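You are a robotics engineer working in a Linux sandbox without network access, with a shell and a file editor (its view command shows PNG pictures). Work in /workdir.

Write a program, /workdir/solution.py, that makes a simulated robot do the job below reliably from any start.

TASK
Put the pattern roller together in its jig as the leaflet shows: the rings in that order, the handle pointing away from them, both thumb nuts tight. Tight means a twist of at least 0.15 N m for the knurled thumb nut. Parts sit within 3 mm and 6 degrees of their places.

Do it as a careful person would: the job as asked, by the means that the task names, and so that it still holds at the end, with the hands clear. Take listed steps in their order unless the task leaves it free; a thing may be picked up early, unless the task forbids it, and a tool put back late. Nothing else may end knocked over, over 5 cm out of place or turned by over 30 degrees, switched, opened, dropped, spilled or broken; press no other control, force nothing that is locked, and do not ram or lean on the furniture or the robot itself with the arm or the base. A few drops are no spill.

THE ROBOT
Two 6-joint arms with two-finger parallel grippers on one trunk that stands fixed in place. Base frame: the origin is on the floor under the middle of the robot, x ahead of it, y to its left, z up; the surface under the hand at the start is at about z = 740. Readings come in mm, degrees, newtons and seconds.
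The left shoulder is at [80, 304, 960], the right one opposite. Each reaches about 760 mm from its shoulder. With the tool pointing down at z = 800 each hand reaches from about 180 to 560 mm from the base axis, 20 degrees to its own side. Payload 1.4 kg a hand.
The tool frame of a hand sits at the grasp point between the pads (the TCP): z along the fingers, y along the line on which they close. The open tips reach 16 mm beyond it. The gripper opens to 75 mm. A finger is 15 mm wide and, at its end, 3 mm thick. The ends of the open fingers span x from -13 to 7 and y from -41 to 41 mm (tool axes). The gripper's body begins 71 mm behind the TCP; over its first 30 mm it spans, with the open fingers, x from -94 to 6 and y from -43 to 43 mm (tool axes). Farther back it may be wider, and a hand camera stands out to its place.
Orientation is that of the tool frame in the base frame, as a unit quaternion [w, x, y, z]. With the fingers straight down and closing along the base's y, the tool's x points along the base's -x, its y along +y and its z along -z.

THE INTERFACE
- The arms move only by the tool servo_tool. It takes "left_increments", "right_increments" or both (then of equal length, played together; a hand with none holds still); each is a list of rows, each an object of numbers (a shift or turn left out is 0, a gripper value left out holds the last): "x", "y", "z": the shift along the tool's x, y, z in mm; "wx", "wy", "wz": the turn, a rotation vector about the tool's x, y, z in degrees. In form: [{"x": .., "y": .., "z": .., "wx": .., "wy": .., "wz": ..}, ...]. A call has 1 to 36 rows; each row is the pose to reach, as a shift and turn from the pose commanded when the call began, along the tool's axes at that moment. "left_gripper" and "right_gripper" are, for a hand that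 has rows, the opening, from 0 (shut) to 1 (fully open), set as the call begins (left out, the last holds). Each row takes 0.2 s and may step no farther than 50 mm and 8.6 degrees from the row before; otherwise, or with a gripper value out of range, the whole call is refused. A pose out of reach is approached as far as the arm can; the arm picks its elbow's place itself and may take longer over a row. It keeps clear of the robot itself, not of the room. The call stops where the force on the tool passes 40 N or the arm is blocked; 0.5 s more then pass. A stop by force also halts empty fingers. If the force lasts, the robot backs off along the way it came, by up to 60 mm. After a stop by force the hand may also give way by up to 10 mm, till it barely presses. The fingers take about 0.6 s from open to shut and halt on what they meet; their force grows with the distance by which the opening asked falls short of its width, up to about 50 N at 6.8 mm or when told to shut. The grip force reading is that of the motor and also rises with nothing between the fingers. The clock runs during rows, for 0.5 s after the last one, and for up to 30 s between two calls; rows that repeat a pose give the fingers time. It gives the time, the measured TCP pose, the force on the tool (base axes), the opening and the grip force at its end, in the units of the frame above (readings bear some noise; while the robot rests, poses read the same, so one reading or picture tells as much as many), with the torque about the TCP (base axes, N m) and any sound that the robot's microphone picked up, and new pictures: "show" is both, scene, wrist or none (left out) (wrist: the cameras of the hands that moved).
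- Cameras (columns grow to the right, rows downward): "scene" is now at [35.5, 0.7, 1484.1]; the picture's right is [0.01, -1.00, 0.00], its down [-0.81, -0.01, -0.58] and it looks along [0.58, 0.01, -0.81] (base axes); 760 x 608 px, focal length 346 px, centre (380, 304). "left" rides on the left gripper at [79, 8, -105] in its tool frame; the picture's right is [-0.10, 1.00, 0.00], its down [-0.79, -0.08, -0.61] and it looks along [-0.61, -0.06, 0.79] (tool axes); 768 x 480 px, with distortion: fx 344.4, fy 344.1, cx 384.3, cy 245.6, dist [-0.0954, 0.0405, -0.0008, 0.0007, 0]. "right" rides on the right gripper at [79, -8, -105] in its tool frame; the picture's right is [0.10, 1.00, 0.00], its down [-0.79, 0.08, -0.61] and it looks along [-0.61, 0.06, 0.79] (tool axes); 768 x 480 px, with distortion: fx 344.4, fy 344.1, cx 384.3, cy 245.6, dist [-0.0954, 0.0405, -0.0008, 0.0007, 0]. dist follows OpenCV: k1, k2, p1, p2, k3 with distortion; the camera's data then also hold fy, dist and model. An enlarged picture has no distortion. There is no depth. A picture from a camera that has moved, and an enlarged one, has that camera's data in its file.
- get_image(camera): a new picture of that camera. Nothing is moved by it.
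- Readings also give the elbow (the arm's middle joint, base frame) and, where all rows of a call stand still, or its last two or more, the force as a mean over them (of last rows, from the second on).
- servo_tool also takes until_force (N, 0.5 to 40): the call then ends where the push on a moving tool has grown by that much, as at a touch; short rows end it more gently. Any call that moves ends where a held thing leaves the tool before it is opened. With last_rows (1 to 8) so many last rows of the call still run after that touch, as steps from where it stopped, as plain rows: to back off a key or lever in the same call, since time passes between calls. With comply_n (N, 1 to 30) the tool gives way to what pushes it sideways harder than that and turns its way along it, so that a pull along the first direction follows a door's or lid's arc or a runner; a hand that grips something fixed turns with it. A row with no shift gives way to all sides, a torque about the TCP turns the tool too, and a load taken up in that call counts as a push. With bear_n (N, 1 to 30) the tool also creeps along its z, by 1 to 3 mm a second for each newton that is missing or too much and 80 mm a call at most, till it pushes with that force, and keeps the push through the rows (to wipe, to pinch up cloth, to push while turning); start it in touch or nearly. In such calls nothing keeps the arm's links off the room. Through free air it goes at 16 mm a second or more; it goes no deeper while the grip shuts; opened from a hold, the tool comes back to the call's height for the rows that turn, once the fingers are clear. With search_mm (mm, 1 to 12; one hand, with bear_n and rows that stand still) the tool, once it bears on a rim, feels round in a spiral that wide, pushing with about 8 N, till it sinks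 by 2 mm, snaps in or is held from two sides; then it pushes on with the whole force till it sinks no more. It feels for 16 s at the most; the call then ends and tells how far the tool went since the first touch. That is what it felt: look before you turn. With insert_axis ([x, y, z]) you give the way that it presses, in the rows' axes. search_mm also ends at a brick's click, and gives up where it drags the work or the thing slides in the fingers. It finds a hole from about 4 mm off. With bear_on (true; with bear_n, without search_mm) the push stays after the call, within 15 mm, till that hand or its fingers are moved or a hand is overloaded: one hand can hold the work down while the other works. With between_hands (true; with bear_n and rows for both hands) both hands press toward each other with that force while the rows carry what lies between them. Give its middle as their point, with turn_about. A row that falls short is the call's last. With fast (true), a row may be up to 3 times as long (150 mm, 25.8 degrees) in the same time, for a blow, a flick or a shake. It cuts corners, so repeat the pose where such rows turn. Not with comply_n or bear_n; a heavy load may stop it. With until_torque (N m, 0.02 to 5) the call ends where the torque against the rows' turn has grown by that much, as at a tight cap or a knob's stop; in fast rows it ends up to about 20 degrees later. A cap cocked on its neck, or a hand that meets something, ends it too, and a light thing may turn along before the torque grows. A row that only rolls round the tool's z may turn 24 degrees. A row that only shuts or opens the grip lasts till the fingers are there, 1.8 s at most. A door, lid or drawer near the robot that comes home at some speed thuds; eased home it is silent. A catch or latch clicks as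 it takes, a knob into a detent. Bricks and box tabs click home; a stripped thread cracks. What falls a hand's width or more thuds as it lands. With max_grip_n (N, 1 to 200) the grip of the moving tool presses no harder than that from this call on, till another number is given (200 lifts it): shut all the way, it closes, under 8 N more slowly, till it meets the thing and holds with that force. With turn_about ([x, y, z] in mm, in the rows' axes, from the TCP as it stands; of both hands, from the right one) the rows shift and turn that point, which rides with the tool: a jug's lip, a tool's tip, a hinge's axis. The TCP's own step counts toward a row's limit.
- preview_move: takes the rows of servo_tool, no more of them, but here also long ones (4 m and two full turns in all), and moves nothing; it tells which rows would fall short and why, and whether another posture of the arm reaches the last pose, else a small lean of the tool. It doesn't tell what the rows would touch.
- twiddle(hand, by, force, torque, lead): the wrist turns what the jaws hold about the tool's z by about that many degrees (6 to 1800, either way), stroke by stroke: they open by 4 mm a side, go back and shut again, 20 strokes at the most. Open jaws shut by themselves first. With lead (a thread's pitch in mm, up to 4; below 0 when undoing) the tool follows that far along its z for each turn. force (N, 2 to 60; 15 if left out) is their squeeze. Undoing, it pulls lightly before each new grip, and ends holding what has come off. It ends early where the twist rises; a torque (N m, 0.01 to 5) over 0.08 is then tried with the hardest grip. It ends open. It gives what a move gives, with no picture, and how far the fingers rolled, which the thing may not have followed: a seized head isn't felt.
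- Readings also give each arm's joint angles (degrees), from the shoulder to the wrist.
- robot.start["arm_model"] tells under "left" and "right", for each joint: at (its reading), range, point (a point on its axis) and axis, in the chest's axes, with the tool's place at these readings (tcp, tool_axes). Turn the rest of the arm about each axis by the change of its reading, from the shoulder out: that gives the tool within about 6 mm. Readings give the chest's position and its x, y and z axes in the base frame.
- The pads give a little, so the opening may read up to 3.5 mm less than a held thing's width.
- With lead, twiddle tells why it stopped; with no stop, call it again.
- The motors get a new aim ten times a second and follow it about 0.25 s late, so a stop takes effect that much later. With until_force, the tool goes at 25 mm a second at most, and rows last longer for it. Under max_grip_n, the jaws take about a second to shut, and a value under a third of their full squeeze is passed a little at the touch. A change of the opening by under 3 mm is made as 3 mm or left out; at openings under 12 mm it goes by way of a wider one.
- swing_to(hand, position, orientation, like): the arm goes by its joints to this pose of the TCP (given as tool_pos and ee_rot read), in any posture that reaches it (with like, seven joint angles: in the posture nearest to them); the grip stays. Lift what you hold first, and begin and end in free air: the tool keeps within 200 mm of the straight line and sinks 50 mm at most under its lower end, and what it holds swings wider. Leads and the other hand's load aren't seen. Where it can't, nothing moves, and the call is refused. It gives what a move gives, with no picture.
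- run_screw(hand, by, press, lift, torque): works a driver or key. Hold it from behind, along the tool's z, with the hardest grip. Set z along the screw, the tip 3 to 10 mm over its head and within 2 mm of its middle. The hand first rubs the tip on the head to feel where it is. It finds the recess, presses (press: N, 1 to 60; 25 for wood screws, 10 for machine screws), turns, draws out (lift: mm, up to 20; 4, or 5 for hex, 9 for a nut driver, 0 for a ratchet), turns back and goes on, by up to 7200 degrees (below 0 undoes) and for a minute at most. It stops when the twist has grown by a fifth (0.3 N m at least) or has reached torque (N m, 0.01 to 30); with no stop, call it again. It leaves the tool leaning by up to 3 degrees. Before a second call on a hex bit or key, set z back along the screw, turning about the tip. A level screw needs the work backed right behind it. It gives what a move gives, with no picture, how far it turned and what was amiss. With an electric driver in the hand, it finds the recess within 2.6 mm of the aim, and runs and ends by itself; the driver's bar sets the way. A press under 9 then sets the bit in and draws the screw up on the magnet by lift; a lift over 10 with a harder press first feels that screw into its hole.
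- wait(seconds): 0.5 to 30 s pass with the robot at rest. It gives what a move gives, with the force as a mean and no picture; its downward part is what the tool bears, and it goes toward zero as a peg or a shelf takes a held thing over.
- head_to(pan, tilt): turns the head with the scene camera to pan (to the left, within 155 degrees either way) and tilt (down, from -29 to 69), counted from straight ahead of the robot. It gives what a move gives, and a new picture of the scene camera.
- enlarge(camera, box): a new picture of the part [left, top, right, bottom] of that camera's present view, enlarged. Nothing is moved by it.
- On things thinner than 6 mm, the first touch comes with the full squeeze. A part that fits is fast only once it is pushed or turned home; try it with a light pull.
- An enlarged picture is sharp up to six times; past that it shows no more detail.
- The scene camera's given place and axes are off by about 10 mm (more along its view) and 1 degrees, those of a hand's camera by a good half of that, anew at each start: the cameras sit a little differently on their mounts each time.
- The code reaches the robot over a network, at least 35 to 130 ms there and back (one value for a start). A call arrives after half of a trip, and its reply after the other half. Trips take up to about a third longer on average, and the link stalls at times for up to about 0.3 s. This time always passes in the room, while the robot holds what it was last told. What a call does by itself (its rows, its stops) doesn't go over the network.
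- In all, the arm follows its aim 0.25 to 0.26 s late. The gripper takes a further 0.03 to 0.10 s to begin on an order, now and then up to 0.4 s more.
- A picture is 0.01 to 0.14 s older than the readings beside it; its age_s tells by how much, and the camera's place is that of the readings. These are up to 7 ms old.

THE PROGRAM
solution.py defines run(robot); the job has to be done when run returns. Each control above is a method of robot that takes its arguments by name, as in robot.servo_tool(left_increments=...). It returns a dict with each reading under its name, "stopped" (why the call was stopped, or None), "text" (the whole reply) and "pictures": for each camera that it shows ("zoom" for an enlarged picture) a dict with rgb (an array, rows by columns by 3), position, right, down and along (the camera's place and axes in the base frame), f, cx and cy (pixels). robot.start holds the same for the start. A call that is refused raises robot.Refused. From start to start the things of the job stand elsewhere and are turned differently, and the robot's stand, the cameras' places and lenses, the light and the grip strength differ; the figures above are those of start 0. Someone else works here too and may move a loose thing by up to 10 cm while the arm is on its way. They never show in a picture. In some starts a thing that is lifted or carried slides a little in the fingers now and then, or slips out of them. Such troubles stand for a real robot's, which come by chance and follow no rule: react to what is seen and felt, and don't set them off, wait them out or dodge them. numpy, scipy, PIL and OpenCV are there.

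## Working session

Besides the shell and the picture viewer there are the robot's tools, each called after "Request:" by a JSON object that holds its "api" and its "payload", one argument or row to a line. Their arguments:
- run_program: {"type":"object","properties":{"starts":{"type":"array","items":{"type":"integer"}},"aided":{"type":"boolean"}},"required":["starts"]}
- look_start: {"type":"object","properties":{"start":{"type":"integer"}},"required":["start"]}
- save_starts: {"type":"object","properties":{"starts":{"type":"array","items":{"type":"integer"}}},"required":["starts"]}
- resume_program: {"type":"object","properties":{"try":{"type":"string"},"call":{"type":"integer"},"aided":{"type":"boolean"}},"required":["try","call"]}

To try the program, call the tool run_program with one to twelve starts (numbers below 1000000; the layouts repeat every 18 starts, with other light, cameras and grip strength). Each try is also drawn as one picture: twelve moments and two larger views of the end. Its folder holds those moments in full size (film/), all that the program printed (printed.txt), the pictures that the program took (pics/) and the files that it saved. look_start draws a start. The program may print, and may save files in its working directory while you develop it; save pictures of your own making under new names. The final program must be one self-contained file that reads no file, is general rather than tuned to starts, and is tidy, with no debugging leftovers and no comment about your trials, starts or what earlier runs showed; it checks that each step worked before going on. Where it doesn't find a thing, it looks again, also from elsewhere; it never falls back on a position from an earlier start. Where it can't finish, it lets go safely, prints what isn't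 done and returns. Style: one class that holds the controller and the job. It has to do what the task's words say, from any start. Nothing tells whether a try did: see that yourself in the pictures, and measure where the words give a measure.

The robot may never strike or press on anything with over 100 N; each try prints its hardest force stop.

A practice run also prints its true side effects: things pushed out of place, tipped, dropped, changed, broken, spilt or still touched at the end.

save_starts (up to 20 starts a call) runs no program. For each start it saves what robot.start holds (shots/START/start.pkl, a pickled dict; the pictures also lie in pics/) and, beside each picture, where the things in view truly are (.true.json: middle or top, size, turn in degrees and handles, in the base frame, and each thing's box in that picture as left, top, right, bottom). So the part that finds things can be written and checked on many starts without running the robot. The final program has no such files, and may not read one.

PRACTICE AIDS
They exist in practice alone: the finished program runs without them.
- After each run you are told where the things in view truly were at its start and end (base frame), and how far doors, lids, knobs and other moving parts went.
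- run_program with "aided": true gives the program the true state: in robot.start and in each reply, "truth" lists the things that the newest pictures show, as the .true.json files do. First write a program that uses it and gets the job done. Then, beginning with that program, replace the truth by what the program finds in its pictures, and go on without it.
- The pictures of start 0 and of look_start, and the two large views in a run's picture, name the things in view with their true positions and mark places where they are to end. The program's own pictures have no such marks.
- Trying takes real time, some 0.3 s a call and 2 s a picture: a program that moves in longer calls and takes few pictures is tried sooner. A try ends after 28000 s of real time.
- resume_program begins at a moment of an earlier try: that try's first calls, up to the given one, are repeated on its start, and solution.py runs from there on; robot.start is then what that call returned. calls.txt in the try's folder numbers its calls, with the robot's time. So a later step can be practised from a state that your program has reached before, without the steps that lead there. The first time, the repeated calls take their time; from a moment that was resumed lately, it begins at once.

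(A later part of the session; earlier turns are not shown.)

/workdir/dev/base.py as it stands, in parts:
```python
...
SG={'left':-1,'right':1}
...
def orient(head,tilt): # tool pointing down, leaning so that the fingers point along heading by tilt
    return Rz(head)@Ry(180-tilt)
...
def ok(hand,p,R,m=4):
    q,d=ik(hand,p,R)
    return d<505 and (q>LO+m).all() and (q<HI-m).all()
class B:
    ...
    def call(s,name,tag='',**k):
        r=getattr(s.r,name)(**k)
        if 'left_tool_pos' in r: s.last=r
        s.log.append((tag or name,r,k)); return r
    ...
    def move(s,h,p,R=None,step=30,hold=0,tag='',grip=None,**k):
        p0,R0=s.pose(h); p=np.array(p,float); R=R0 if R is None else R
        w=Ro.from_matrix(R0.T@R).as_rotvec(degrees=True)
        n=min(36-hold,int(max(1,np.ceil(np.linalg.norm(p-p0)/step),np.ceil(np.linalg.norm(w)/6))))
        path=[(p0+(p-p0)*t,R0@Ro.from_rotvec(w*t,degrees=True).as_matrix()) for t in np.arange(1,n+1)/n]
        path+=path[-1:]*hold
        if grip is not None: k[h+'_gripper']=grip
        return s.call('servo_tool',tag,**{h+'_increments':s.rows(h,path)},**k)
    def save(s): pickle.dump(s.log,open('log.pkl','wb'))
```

View /workdir/pics/m.png

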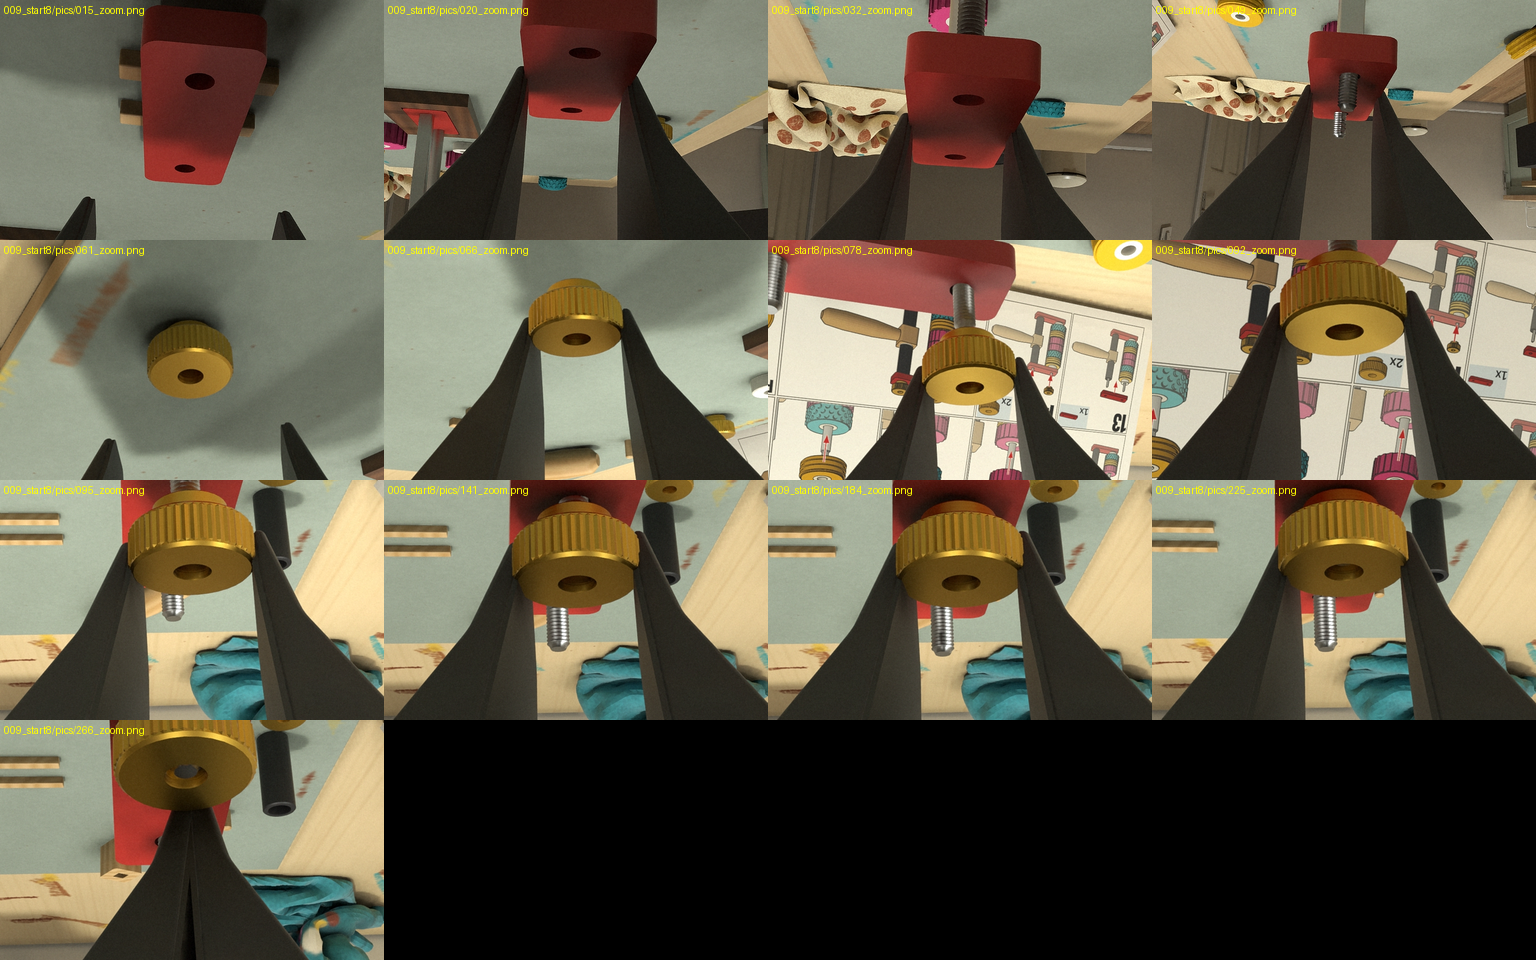

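```bash
cd /workdir; df -h . | tail -1; cat > dev/x4.py <<'EOF'
def run(robot):
    T=robot.start['truth']; T=T['things'] if isinstance(T,dict) else T
    fr=[t for t in T if 'board' in t['name']][0]['centre']
    b=B(robot)
    for h,y in (('left',450),('right',-450)): b.move(h,[230,y,1020],orient(0,0))
    r=b.call('head_to',pan=0,tilt=55); c=r['pictures']['scene']
    R=np.array([c['right'],c['down'],c['along']]).T
    P=(np.array([[x,y,740] for x in(200,760) for y in(-560,600)])-c['position'])@R
    uv=P[:,:2]/P[:,2:]*c['f']+[c['cx'],c['cy']]
    lo=np.maximum(uv.min(0),0).astype(int);hi=np.minimum(uv.max(0),[760,608])
    n=np.ceil((hi-lo)/[190,152]).astype(int); lo=np.clip(((lo+hi)/2-n*[95,76]).astype(int),0,[760,608]-n*[190,152])
    for j in range(n[1]):
        for i in range(n[0]): b.call('enlarge','tile',camera='scene',box=[int(lo[0]+190*i),int(lo[1]+152*j),int(lo[0]+190*i+190),int(lo[1]+152*j+152)])
    P=(np.array([fr[0]+290,fr[1],870])-c['position'])@R; u,v=P[:2]/P[2]*c['f']+[c['cx'],c['cy']]
    b.call('enlarge','leaflet',camera='scene',box=[int(u-126),int(v-101),int(u+127),int(v+101)])
    for h in SG:
        s=-SG[h]; yc=fr[1]*.5
        for k,(x,y,hd,a) in enumerate([(400,200,0,-15),(380,260,60,-10),(440,170,20,-25),(480,110,-25,25),(400,220,-110,20),(340,60,-80,35),(330,100,-50,5),(330,200,-20,30)]):
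            p=np.array([x+(fr[0]-435)*.4,s*y+yc,960.]);Rr=orient(s*hd,a)
            if not ok(h,p,Rr): p[2]=945; p[0]-=40
            b.move(h,p,Rr); b.call('enlarge','view '+h,camera=h,box=[0,0,768,480])
            if k==0: b.call('enlarge','fingers '+h,camera=h,box=[234,160,534,347])
        b.move(h,[230,s*450,1020],orient(0,0))
    for tag,r,k in b.log:
        for p in r.get('pictures',{}).values(): p['rgb']=None
    b.save()
EOF
cat dev/base.py dev/x4.py > solution.py
```

```text
/dev/vda        252G  2.2G   80G   3% /
```

Request:
{"api": "run_program", "payload": {
  "starts": [18,19,20,21,22,23,24,25,26],
  "aided": true
}}

```text
start 18: the program ran to its end; ended at 57 s after 46 calls; force stops 0; side effects: none; picture: runs/010_start18/film.png
truly, at the start (base frame, mm): white bush middle [335.0, 240.0, 756.0], turned -90.0 degrees; teal pattern ring middle [554.0, 357.0, 760.0], turned 101.0 degrees; yellow pattern ring middle [467.0, 230.0, 760.0], turned -115.0 degrees; pink pattern ring middle [328.0, 321.0, 760.0], turned -123.0 degrees; pink pattern ring middle [390.0, 245.0, 760.0], turned 171.0 degrees; teal pattern ring middle [534.0, 458.0, 760.0], turned 172.0 degrees; yellow pattern ring middle [395.0, 340.0, 760.0], turned -90.0 degrees; white bush middle [556.0, 156.0, 756.0], turned -52.0 degrees; black sleeve middle [394.0, -157.0, 774.0], turned -148.0 degrees; black sleeve middle [503.0, -193.0, 774.0], turned 90.0 degrees; wooden handle middle [306.0, -98.0, 764.0], turned 158.0 degrees; side plate middle [400.0, -80.0, 761.0], turned -87.0 degrees; knurled thumb nut middle [313.0, 169.0, 759.0], turned -179.0 degrees; knurled thumb nut middle [379.0, 50.0, 759.0], turned -16.0 degrees; roller frame middle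 [470.0, 140.0, 823.0], turned -90.0 degrees; roller project board middle [435.0, 120.0, 753.0], turned -90.0 degrees
truly, at the end (base frame, mm): white bush middle [335.0, 240.0, 756.0], turned -90.0 degrees; teal pattern ring middle [554.0, 357.0, 760.0], turned 101.0 degrees; yellow pattern ring middle [467.0, 230.0, 760.0], turned -115.0 degrees; pink pattern ring middle [328.0, 321.0, 760.0], turned -123.0 degrees; pink pattern ring middle [390.0, 245.0, 760.0], turned 171.0 degrees; teal pattern ring middle [534.0, 458.0, 760.0], turned 172.0 degrees; yellow pattern ring middle [395.0, 340.0, 760.0], turned -90.0 degrees; white bush middle [556.0, 156.0, 756.0], turned -52.0 degrees; black sleeve middle [394.0, -157.0, 774.0], turned -148.0 degrees; black sleeve middle [503.0, -193.0, 774.0], turned 90.0 degrees; wooden handle middle [306.0, -98.0, 764.0], turned 158.0 degrees; side plate middle [400.0, -80.0, 761.0], turned -87.0 degrees; knurled thumb nut middle [313.0, 169.0, 759.0], turned -179.0 degrees; knurled thumb nut middle [379.0, 50.0, 759.0], turned -16.0 degrees

start 19: the program ran to its end; ended at 53 s after 46 calls; force stops 0; side effects: none; picture: runs/010_start19/film.png
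truly, at the start (base frame, mm): white bush middle [469.0, 100.0, 756.0], turned 20.0 degrees; teal pattern ring middle [326.0, 278.0, 756.0], turned -107.0 degrees; yellow pattern ring middle [354.0, 24.0, 760.0], turned -10.0 degrees; pink pattern ring middle [460.0, 241.0, 760.0], turned -61.0 degrees; pink pattern ring middle [612.0, 118.0, 760.0], turned -93.0 degrees; teal pattern ring middle [568.0, 367.0, 760.0], turned 51.0 degrees; yellow pattern ring middle [316.0, 187.0, 754.0], turned 7.0 degrees; white bush middle [390.0, -115.0, 756.0], turned 57.0 degrees; black sleeve middle [326.0, -147.0, 762.0], turned 111.0 degrees; black sleeve middle [447.0, -270.0, 774.0], turned 129.0 degrees; wooden handle middle [565.0, -306.0, 764.0], turned -147.0 degrees; side plate middle [450.0, -180.0, 761.0], turned -87.0 degrees; knurled thumb nut middle [667.0, -219.0, 747.0], turned 11.0 degrees; knurled thumb nut middle [447.0, 35.0, 759.0], turned 80.0 degrees; roller frame middle [520.0, 40.0, 823.0], turned -90.0 degrees; roller project board middle [485.0, 20.0, 753.0], turned -90.0 degrees
truly, at the end (base frame, mm): white bush middle [469.0, 100.0, 756.0], turned 20.0 degrees; teal pattern ring middle [326.0, 278.0, 756.0], turned -107.0 degrees; yellow pattern ring middle [354.0, 24.0, 760.0], turned -10.0 degrees; pink pattern ring middle [460.0, 241.0, 760.0], turned -61.0 degrees; pink pattern ring middle [612.0, 118.0, 760.0], turned -93.0 degrees; teal pattern ring middle [568.0, 367.0, 760.0], turned 51.0 degrees; yellow pattern ring middle [316.0, 187.0, 754.0], turned 7.0 degrees; white bush middle [390.0, -115.0, 756.0], turned 57.0 degrees; black sleeve middle [326.0, -147.0, 762.0], turned 111.0 degrees; black sleeve middle [447.0, -270.0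, 774.0], turned 129.0 degrees; wooden handle middle [565.0, -306.0, 764.0], turned -147.0 degrees; side plate middle [450.0, -180.0, 761.0], turned -87.0 degrees; knurled thumb nut middle [667.0, -219.0, 747.0], turned 11.0 degrees; knurled thumb nut middle [447.0, 35.0, 759.0], turned 80.0 degrees

start 20: the program ran to its end; ended at 54 s after 48 calls; force stops 0; side effects: none; picture: runs/010_start20/film.png
truly, at the start (base frame, mm): white bush middle [347.0, 44.0, 756.0], turned -63.0 degrees; teal pattern ring middle [405.0, 297.0, 760.0], turned -84.0 degrees; yellow pattern ring middle [564.0, 84.0, 760.0], turned 172.0 degrees; pink pattern ring middle [418.0, 172.0, 760.0], turned -50.0 degrees; pink pattern ring middle [417.0, 94.0, 760.0], turned -95.0 degrees; teal pattern ring middle [515.0, 320.0, 760.0], turned 144.0 degrees; yellow pattern ring middle [318.0, 169.0, 760.0], turned 36.0 degrees; white bush middle [563.0, -19.0, 756.0], turned 143.0 degrees; black sleeve middle [398.0, -314.0, 774.0], turned -41.0 degrees; black sleeve middle [349.0, -236.0, 774.0], turned 29.0 degrees; wooden handle middle [508.0, -204.0, 764.0], turned -120.0 degrees; side plate middle [400.0, -230.0, 761.0], turned -87.0 degrees; knurled thumb nut middle [427.0, -105.0, 759.0], turned 40.0 degrees; knurled thumb nut middle [487.0, -87.0, 759.0], turned -4.0 degrees; roller frame middle [470.0, -10.0, 823.0], turned -90.0 degrees; roller project board middle [435.0, -30.0, 753.0], turned -90.0 degrees
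truly, at the end (base frame, mm): white bush middle [347.0, 44.0, 756.0], turned -63.0 degrees; teal pattern ring middle [405.0, 297.0, 760.0], turned -84.0 degrees; yellow pattern ring middle [564.0, 84.0, 760.0], turned 172.0 degrees; pink pattern ring middle [418.0, 172.0, 760.0], turned -50.0 degrees; pink pattern ring middle [417.0, 94.0, 760.0], turned -95.0 degrees; teal pattern ring middle [515.0, 320.0, 760.0], turned 144.0 degrees; yellow pattern ring middle [318.0, 169.0, 760.0], turned 36.0 degrees; white bush middle [563.0, -19.0, 756.0], turned 143.0 degrees; black sleeve middle [398.0, -314.0, 774.0], turned -41.0 degrees; black sleeve middle [349.0, -236.0, 774.0], turned 29.0 degrees; wooden handle middle [508.0, -204.0, 764.0], turned -120.0 degrees; side plate middle [400.0, -230.0, 761.0], turned -87.0 degrees; knurled thumb nut middle [427.0, -105.0, 759.0], turned 40.0 degrees; knurled thumb nut middle [487.0, -87.0, 759.0], turned -4.0 degrees

start 21: the program ran to its end; ended at 55 s after 46 calls; force stops 0; side effects: none; picture: runs/010_start21/film.png
truly, at the start (base frame, mm): white bush middle [441.0, 29.0, 756.0], turned -76.0 degrees; teal pattern ring middle [254.0, 181.0, 760.0], turned 116.0 degrees; yellow pattern ring middle [495.0, 71.0, 760.0], turned -155.0 degrees; pink pattern ring middle [408.0, 127.0, 760.0], turned -95.0 degrees; pink pattern ring middle [341.0, 11.0, 760.0], turned 104.0 degrees; teal pattern ring middle [528.0, 217.0, 760.0], turned -21.0 degrees; yellow pattern ring middle [216.0, 91.0, 754.0], turned -34.0 degrees; white bush middle [463.0, -57.0, 756.0], turned 107.0 degrees; black sleeve middle [454.0, -304.0, 774.0], turned -49.0 degrees; black sleeve middle [451.0,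 -345.0, 774.0], turned 144.0 degrees; wooden handle middle [491.0, -420.0, 764.0], turned 33.0 degrees; side plate middle [350.0, -280.0, 761.0], turned -87.0 degrees; knurled thumb nut middle [527.0, -184.0, 759.0], turned -56.0 degrees; knurled thumb nut middle [342.0, -202.0, 759.0], turned -132.0 degrees; roller frame middle [420.0, -60.0, 823.0], turned -90.0 degrees; roller project board middle [385.0, -80.0, 753.0], turned -90.0 degrees
truly, at the end (base frame, mm): white bush middle [441.0, 29.0, 756.0], turned -76.0 degrees; teal pattern ring middle [254.0, 181.0, 760.0], turned 116.0 degrees; yellow pattern ring middle [495.0, 71.0, 760.0], turned -155.0 degrees; pink pattern ring middle [408.0, 127.0, 760.0], turned -95.0 degrees; pink pattern ring middle [341.0, 11.0, 760.0], turned 104.0 degrees; teal pattern ring middle [528.0, 217.0, 760.0], turned -21.0 degrees; yellow pattern ring middle [216.0, 91.0, 754.0], turned -34.0 degrees; white bush middle [463.0, -57.0, 756.0], turned 107.0 degrees; black sleeve middle [454.0, -304.0, 774.0], turned -49.0 degrees; black sleeve middle [451.0, -345.0, 774.0], turned 144.0 degrees; wooden handle middle [491.0, -420.0, 764.0], turned 33.0 degrees; side plate middle [350.0, -280.0, 761.0], turned -87.0 degrees; knurled thumb nut middle [527.0, -184.0, 759.0], turned -56.0 degrees; knurled thumb nut middle [342.0, -202.0, 759.0], turned -132.0 degrees; spotted cloth middle [582.0, 421.0, 755.0], its own corners [[718.0, 491.0, 741.0], [503.0, 501.0, 741.0], [455.0, 343.0, 741.0], [698.0, 353.0, 742.0]], 38% lying open

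start 22: the program ran to its end; ended at 55 s after 46 calls; force stops 0; side effects: none; picture: runs/010_start22/film.png
truly, at the start (base frame, mm): white bush middle [513.0, 175.0, 756.0], turned -178.0 degrees; teal pattern ring middle [382.0, 357.0, 760.0], turned -18.0 degrees; yellow pattern ring middle [353.0, 68.0, 760.0], turned -35.0 degrees; pink pattern ring middle [503.0, 289.0, 760.0], turned -132.0 degrees; pink pattern ring middle [617.0, 220.0, 760.0], turned 78.0 degrees; teal pattern ring middle [588.0, 363.0, 760.0], turned -84.0 degrees; yellow pattern ring middle [349.0, 267.0, 760.0], turned 179.0 degrees; white bush middle [599.0, 46.0, 756.0], turned 137.0 degrees; black sleeve middle [600.0, -280.0, 774.0], turned 124.0 degrees; black sleeve middle [456.0, -198.0, 774.0], turned -114.0 degrees; wooden handle middle [510.0, -131.0, 764.0], turned -93.0 degrees; side plate middle [450.0, -130.0, 761.0], turned -87.0 degrees; knurled thumb nut middle [571.0, -45.0, 759.0], turned -35.0 degrees; knurled thumb nut middle [625.0, -87.0, 759.0], turned -143.0 degrees; roller frame middle [520.0, 90.0, 823.0], turned -90.0 degrees; roller project board middle [485.0, 70.0, 753.0], turned -90.0 degrees
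truly, at the end (base frame, mm): white bush middle [513.0, 175.0, 756.0], turned -178.0 degrees; teal pattern ring middle [382.0, 357.0, 760.0], turned -18.0 degrees; yellow pattern ring middle [353.0, 68.0, 760.0], turned -35.0 degrees; pink pattern ring middle [503.0, 289.0, 760.0], turned -132.0 degrees; pink pattern ring middle [617.0, 220.0, 760.0], turned 78.0 degrees; teal pattern ring middle [588.0, 363.0, 760.0], turned -84.0 degrees; yellow pattern ring middle [349.0, 267.0, 760.0], turned 179.0 degrees; white bush middle [599.0, 46.0, 756.0], turned 137.0 degrees; black sleeve middle [600.0, -280.0, 774.0], turned 124.0 degrees; black sleeve middle [456.0, -198.0, 774.0], turned -114.0 degrees; wooden handle middle [510.0, -131.0, 764.0], turned -93.0 degrees; side plate middle [450.0, -130.0, 761.0], turned -87.0 degrees; knurled thumb nut middle [571.0, -45.0, 759.0], turned -35.0 degrees; knurled thumb nut middle [625.0, -87.0, 759.0], turned -143.0 degrees

start 23: the program ran to its end; ended at 53 s after 46 calls; force stops 0; side effects: none; picture: runs/010_start23/film.png
truly, at the start (base frame, mm): white bush middle [307.0, 98.0, 756.0], turned -147.0 degrees; teal pattern ring middle [520.0, 287.0, 760.0], turned -128.0 degrees; yellow pattern ring middle [463.0, 127.0, 760.0], turned 38.0 degrees; pink pattern ring middle [477.0, 198.0, 760.0], turned 76.0 degrees; pink pattern ring middle [241.0, 139.0, 760.0], turned -16.0 degrees; teal pattern ring middle [282.0, 356.0, 760.0], turned -131.0 degrees; yellow pattern ring middle [277.0, 226.0, 760.0], turned -40.0 degrees; white bush middle [362.0, 28.0, 756.0], turned 169.0 degrees; black sleeve middle [264.0, -154.0, 774.0], turned -9.0 degrees; black sleeve middle [450.0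, -327.0, 774.0], turned 103.0 degrees; wooden handle middle [410.0, -181.0, 764.0], turned -93.0 degrees; side plate middle [350.0, -180.0, 761.0], turned -87.0 degrees; knurled thumb nut middle [476.0, -11.0, 759.0], turned -126.0 degrees; knurled thumb nut middle [481.0, -69.0, 759.0], turned -68.0 degrees; roller frame middle [420.0, 40.0, 823.0], turned -90.0 degrees; roller project board middle [385.0, 20.0, 753.0], turned -90.0 degrees
truly, at the end (base frame, mm): white bush middle [307.0, 98.0, 756.0], turned -147.0 degrees; teal pattern ring middle [520.0, 287.0, 760.0], turned -128.0 degrees; yellow pattern ring middle [463.0, 127.0, 760.0], turned 38.0 degrees; pink pattern ring middle [477.0, 198.0, 760.0], turned 76.0 degrees; pink pattern ring middle [241.0, 139.0, 760.0], turned -16.0 degrees; teal pattern ring middle [282.0, 356.0, 760.0], turned -131.0 degrees; yellow pattern ring middle [277.0, 226.0, 760.0], turned -40.0 degrees; white bush middle [362.0, 28.0, 756.0], turned 169.0 degrees; black sleeve middle [264.0, -154.0, 774.0], turned -9.0 degrees; black sleeve middle [450.0, -327.0, 774.0], turned 103.0 degrees; wooden handle middle [410.0, -181.0, 764.0], turned -93.0 degrees; side plate middle [350.0, -180.0, 761.0], turned -87.0 degrees; knurled thumb nut middle [476.0, -11.0, 759.0], turned -126.0 degrees; knurled thumb nut middle [481.0, -69.0, 759.0], turned -68.0 degrees; teal t-shirt middle [579.0, -496.0, 772.0], its own corners (two of the hem, then the upper outer ends) [[491.0, -504.0, 742.0], [564.0, -491.0, 741.0], [624.0, -594.0, 741.0], [520.0, -420.0, 741.0]], the middle of its top edge [666.0, -519.0, 742.0], 21% lying open; spotted cloth middle [582.0, 521.0, 755.0], its own corners [[718.0, 591.0, 741.0], [503.0, 601.0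, 741.0], [455.0, 443.0, 741.0], [698.0, 453.0, 742.0]], 38% lying open

start 24: the program ran to its end; ended at 53 s after 46 calls; force stops 0; side effects: none; picture: runs/010_start24/film.png
truly, at the start (base frame, mm): white bush middle [299.0, 207.0, 756.0], turned -161.0 degrees; teal pattern ring middle [346.0, 445.0, 760.0], turned 115.0 degrees; yellow pattern ring middle [392.0, 244.0, 760.0], turned 66.0 degrees; pink pattern ring middle [304.0, 350.0, 760.0], turned 66.0 degrees; pink pattern ring middle [567.0, 198.0, 760.0], turned -142.0 degrees; teal pattern ring middle [537.0, 481.0, 760.0], turned 25.0 degrees; yellow pattern ring middle [435.0, 322.0, 760.0], turned -167.0 degrees; white bush middle [378.0, 168.0, 756.0], turned 59.0 degrees; black sleeve middle [541.0, -216.0, 774.0], turned -51.0 degrees; black sleeve middle [462.0, -213.0, 774.0], turned -121.0 degrees; wooden handle middle [460.0, -81.0, 764.0], turned -93.0 degrees; side plate middle [400.0, -80.0, 761.0], turned -87.0 degrees; knurled thumb nut middle [371.0, 79.0, 759.0], turned 158.0 degrees; knurled thumb nut middle [572.0, -79.0, 759.0], turned -96.0 degrees; roller frame middle [470.0, 140.0, 823.0], turned -90.0 degrees; roller project board middle [435.0, 120.0, 753.0], turned -90.0 degrees
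truly, at the end (base frame, mm): white bush middle [299.0, 207.0, 756.0], turned -161.0 degrees; teal pattern ring middle [346.0, 445.0, 760.0], turned 115.0 degrees; yellow pattern ring middle [392.0, 244.0, 760.0], turned 66.0 degrees; pink pattern ring middle [304.0, 350.0, 760.0], turned 66.0 degrees; pink pattern ring middle [567.0, 198.0, 760.0], turned -142.0 degrees; teal pattern ring middle [537.0, 481.0, 760.0], turned 25.0 degrees; yellow pattern ring middle [435.0, 322.0, 760.0], turned -167.0 degrees; white bush middle [378.0, 168.0, 756.0], turned 59.0 degrees; black sleeve middle [541.0, -216.0, 774.0], turned -51.0 degrees; black sleeve middle [462.0, -213.0, 774.0], turned -121.0 degrees; wooden handle middle [460.0, -81.0, 764.0], turned -93.0 degrees; side plate middle [400.0, -80.0, 761.0], turned -87.0 degrees; knurled thumb nut middle [371.0, 79.0, 759.0], turned 158.0 degrees; knurled thumb nut middle [572.0, -79.0, 759.0], turned -96.0 degrees

start 25: the program crashed; ended at 0 s after 0 calls; force stops 0; side effects: none; picture: runs/010_start25/film.png
truly, at the start (base frame, mm): white bush middle [336.0, 51.0, 756.0], turned -164.0 degrees; teal pattern ring middle [477.0, 314.0, 760.0], turned -19.0 degrees; yellow pattern ring middle [604.0, 58.0, 760.0], turned 163.0 degrees; pink pattern ring middle [546.0, 125.0, 760.0], turned 77.0 degrees; pink pattern ring middle [450.0, 110.0, 760.0], turned -90.0 degrees; teal pattern ring middle [555.0, 323.0, 760.0], turned -73.0 degrees; yellow pattern ring middle [376.0, 153.0, 760.0], turned -82.0 degrees; white bush middle [535.0, -108.0, 756.0], turned 166.0 degrees; black sleeve middle [402.0, -290.0, 774.0], turned -67.0 degrees; black sleeve middle [597.0, -328.0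, 774.0], turned 93.0 degrees; wooden handle middle [572.0, -204.0, 764.0], turned 5.0 degrees; side plate middle [450.0, -230.0, 761.0], turned -87.0 degrees; knurled thumb nut middle [369.0, -33.0, 759.0], turned -77.0 degrees; knurled thumb nut middle [584.0, -126.0, 759.0], turned -39.0 degrees
truly, at the end (base frame, mm): white bush middle [336.0, 51.0, 756.0], turned -164.0 degrees; teal pattern ring middle [477.0, 314.0, 760.0], turned -19.0 degrees; yellow pattern ring middle [604.0, 58.0, 760.0], turned 163.0 degrees; pink pattern ring middle [546.0, 125.0, 760.0], turned 77.0 degrees; pink pattern ring middle [450.0, 110.0, 760.0], turned -90.0 degrees; teal pattern ring middle [555.0, 323.0, 760.0], turned -73.0 degrees; yellow pattern ring middle [376.0, 153.0, 760.0], turned -82.0 degrees; white bush middle [535.0, -108.0, 756.0], turned 166.0 degrees; black sleeve middle [402.0, -290.0, 774.0], turned -67.0 degrees; black sleeve middle [597.0, -328.0, 774.0], turned 93.0 degrees; wooden handle middle [572.0, -204.0, 764.0], turned 5.0 degrees; side plate middle [450.0, -230.0, 761.0], turned -87.0 degrees; knurled thumb nut middle [369.0, -33.0, 759.0], turned -77.0 degrees; knurled thumb nut middle [584.0, -126.0, 759.0], turned -39.0 degrees
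Traceback (most recent call last):
  File "solution.py", line 63, in run
    fr=[t for t in T if 'board' in t['name']][0]['centre']
       ~~~~~~~~~~~~~~~~~~~~~~~~~~~~~~~~~~~~~~^^^
IndexError: list index out of range

start 26: the program ran to its end; ended at 51 s after 46 calls; force stops 0; side effects: none; picture: runs/010_start26/film.png
truly, at the start (base frame, mm): white bush middle [461.0, 165.0, 756.0], turned 72.0 degrees; teal pattern ring middle [363.0, 411.0, 756.0], turned 51.0 degrees; yellow pattern ring middle [559.0, 190.0, 760.0], turned 53.0 degrees; pink pattern ring middle [466.0, 228.0, 760.0], turned -166.0 degrees; pink pattern ring middle [521.0, 107.0, 760.0], turned -2.0 degrees; teal pattern ring middle [459.0, 383.0, 760.0], turned 168.0 degrees; yellow pattern ring middle [278.0, 213.0, 757.0], turned 60.0 degrees; white bush middle [504.0, -38.0, 756.0], turned -153.0 degrees; black sleeve middle [315.0, -235.0, 774.0], turned 92.0 degrees; black sleeve middle [540.0, -146.0, 774.0], turned 84.0 degrees; wooden handle middle [479.0, -258.0, 764.0], turned 58.0 degrees; side plate middle [400.0, -180.0, 761.0], turned -87.0 degrees; knurled thumb nut middle [537.0, -104.0, 759.0], turned 68.0 degrees; knurled thumb nut middle [325.0, 13.0, 759.0], turned -92.0 degrees; roller frame middle [470.0, 40.0, 823.0], turned -90.0 degrees; roller project board middle [435.0, 20.0, 753.0], turned -90.0 degrees
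truly, at the end (base frame, mm): white bush middle [461.0, 165.0, 756.0], turned 72.0 degrees; teal pattern ring middle [363.0, 411.0, 756.0], turned 51.0 degrees; yellow pattern ring middle [559.0, 190.0, 760.0], turned 53.0 degrees; pink pattern ring middle [466.0, 228.0, 760.0], turned -166.0 degrees; pink pattern ring middle [521.0, 107.0, 760.0], turned -2.0 degrees; teal pattern ring middle [459.0, 383.0, 760.0], turned 168.0 degrees; yellow pattern ring middle [278.0, 213.0, 757.0], turned 60.0 degrees; white bush middle [504.0, -38.0, 756.0], turned -153.0 degrees; black sleeve middle [315.0, -235.0, 774.0], turned 92.0 degrees; black sleeve middle [540.0, -146.0, 774.0], turned 84.0 degrees; wooden handle middle [479.0, -258.0, 764.0], turned 58.0 degrees; side plate middle [400.0, -180.0, 761.0], turned -87.0 degrees; knurled thumb nut middle [537.0, -104.0, 759.0], turned 68.0 degrees; knurled thumb nut middle [325.0, 13.0, 759.0], turned -92.0 degrees
```

```bash
cd /workdir; sed -i "s/fr=\[t for t in T if 'board' in t\['name'\]\]\[0\]\['centre'\]/fr=([t['centre'] for t in T if 'board' in t['name']]+[[485,-30,753]])[0]/" dev/x4.py; cat dev/base.py dev/x4.py > solution.py
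```

```text
(no output)
```

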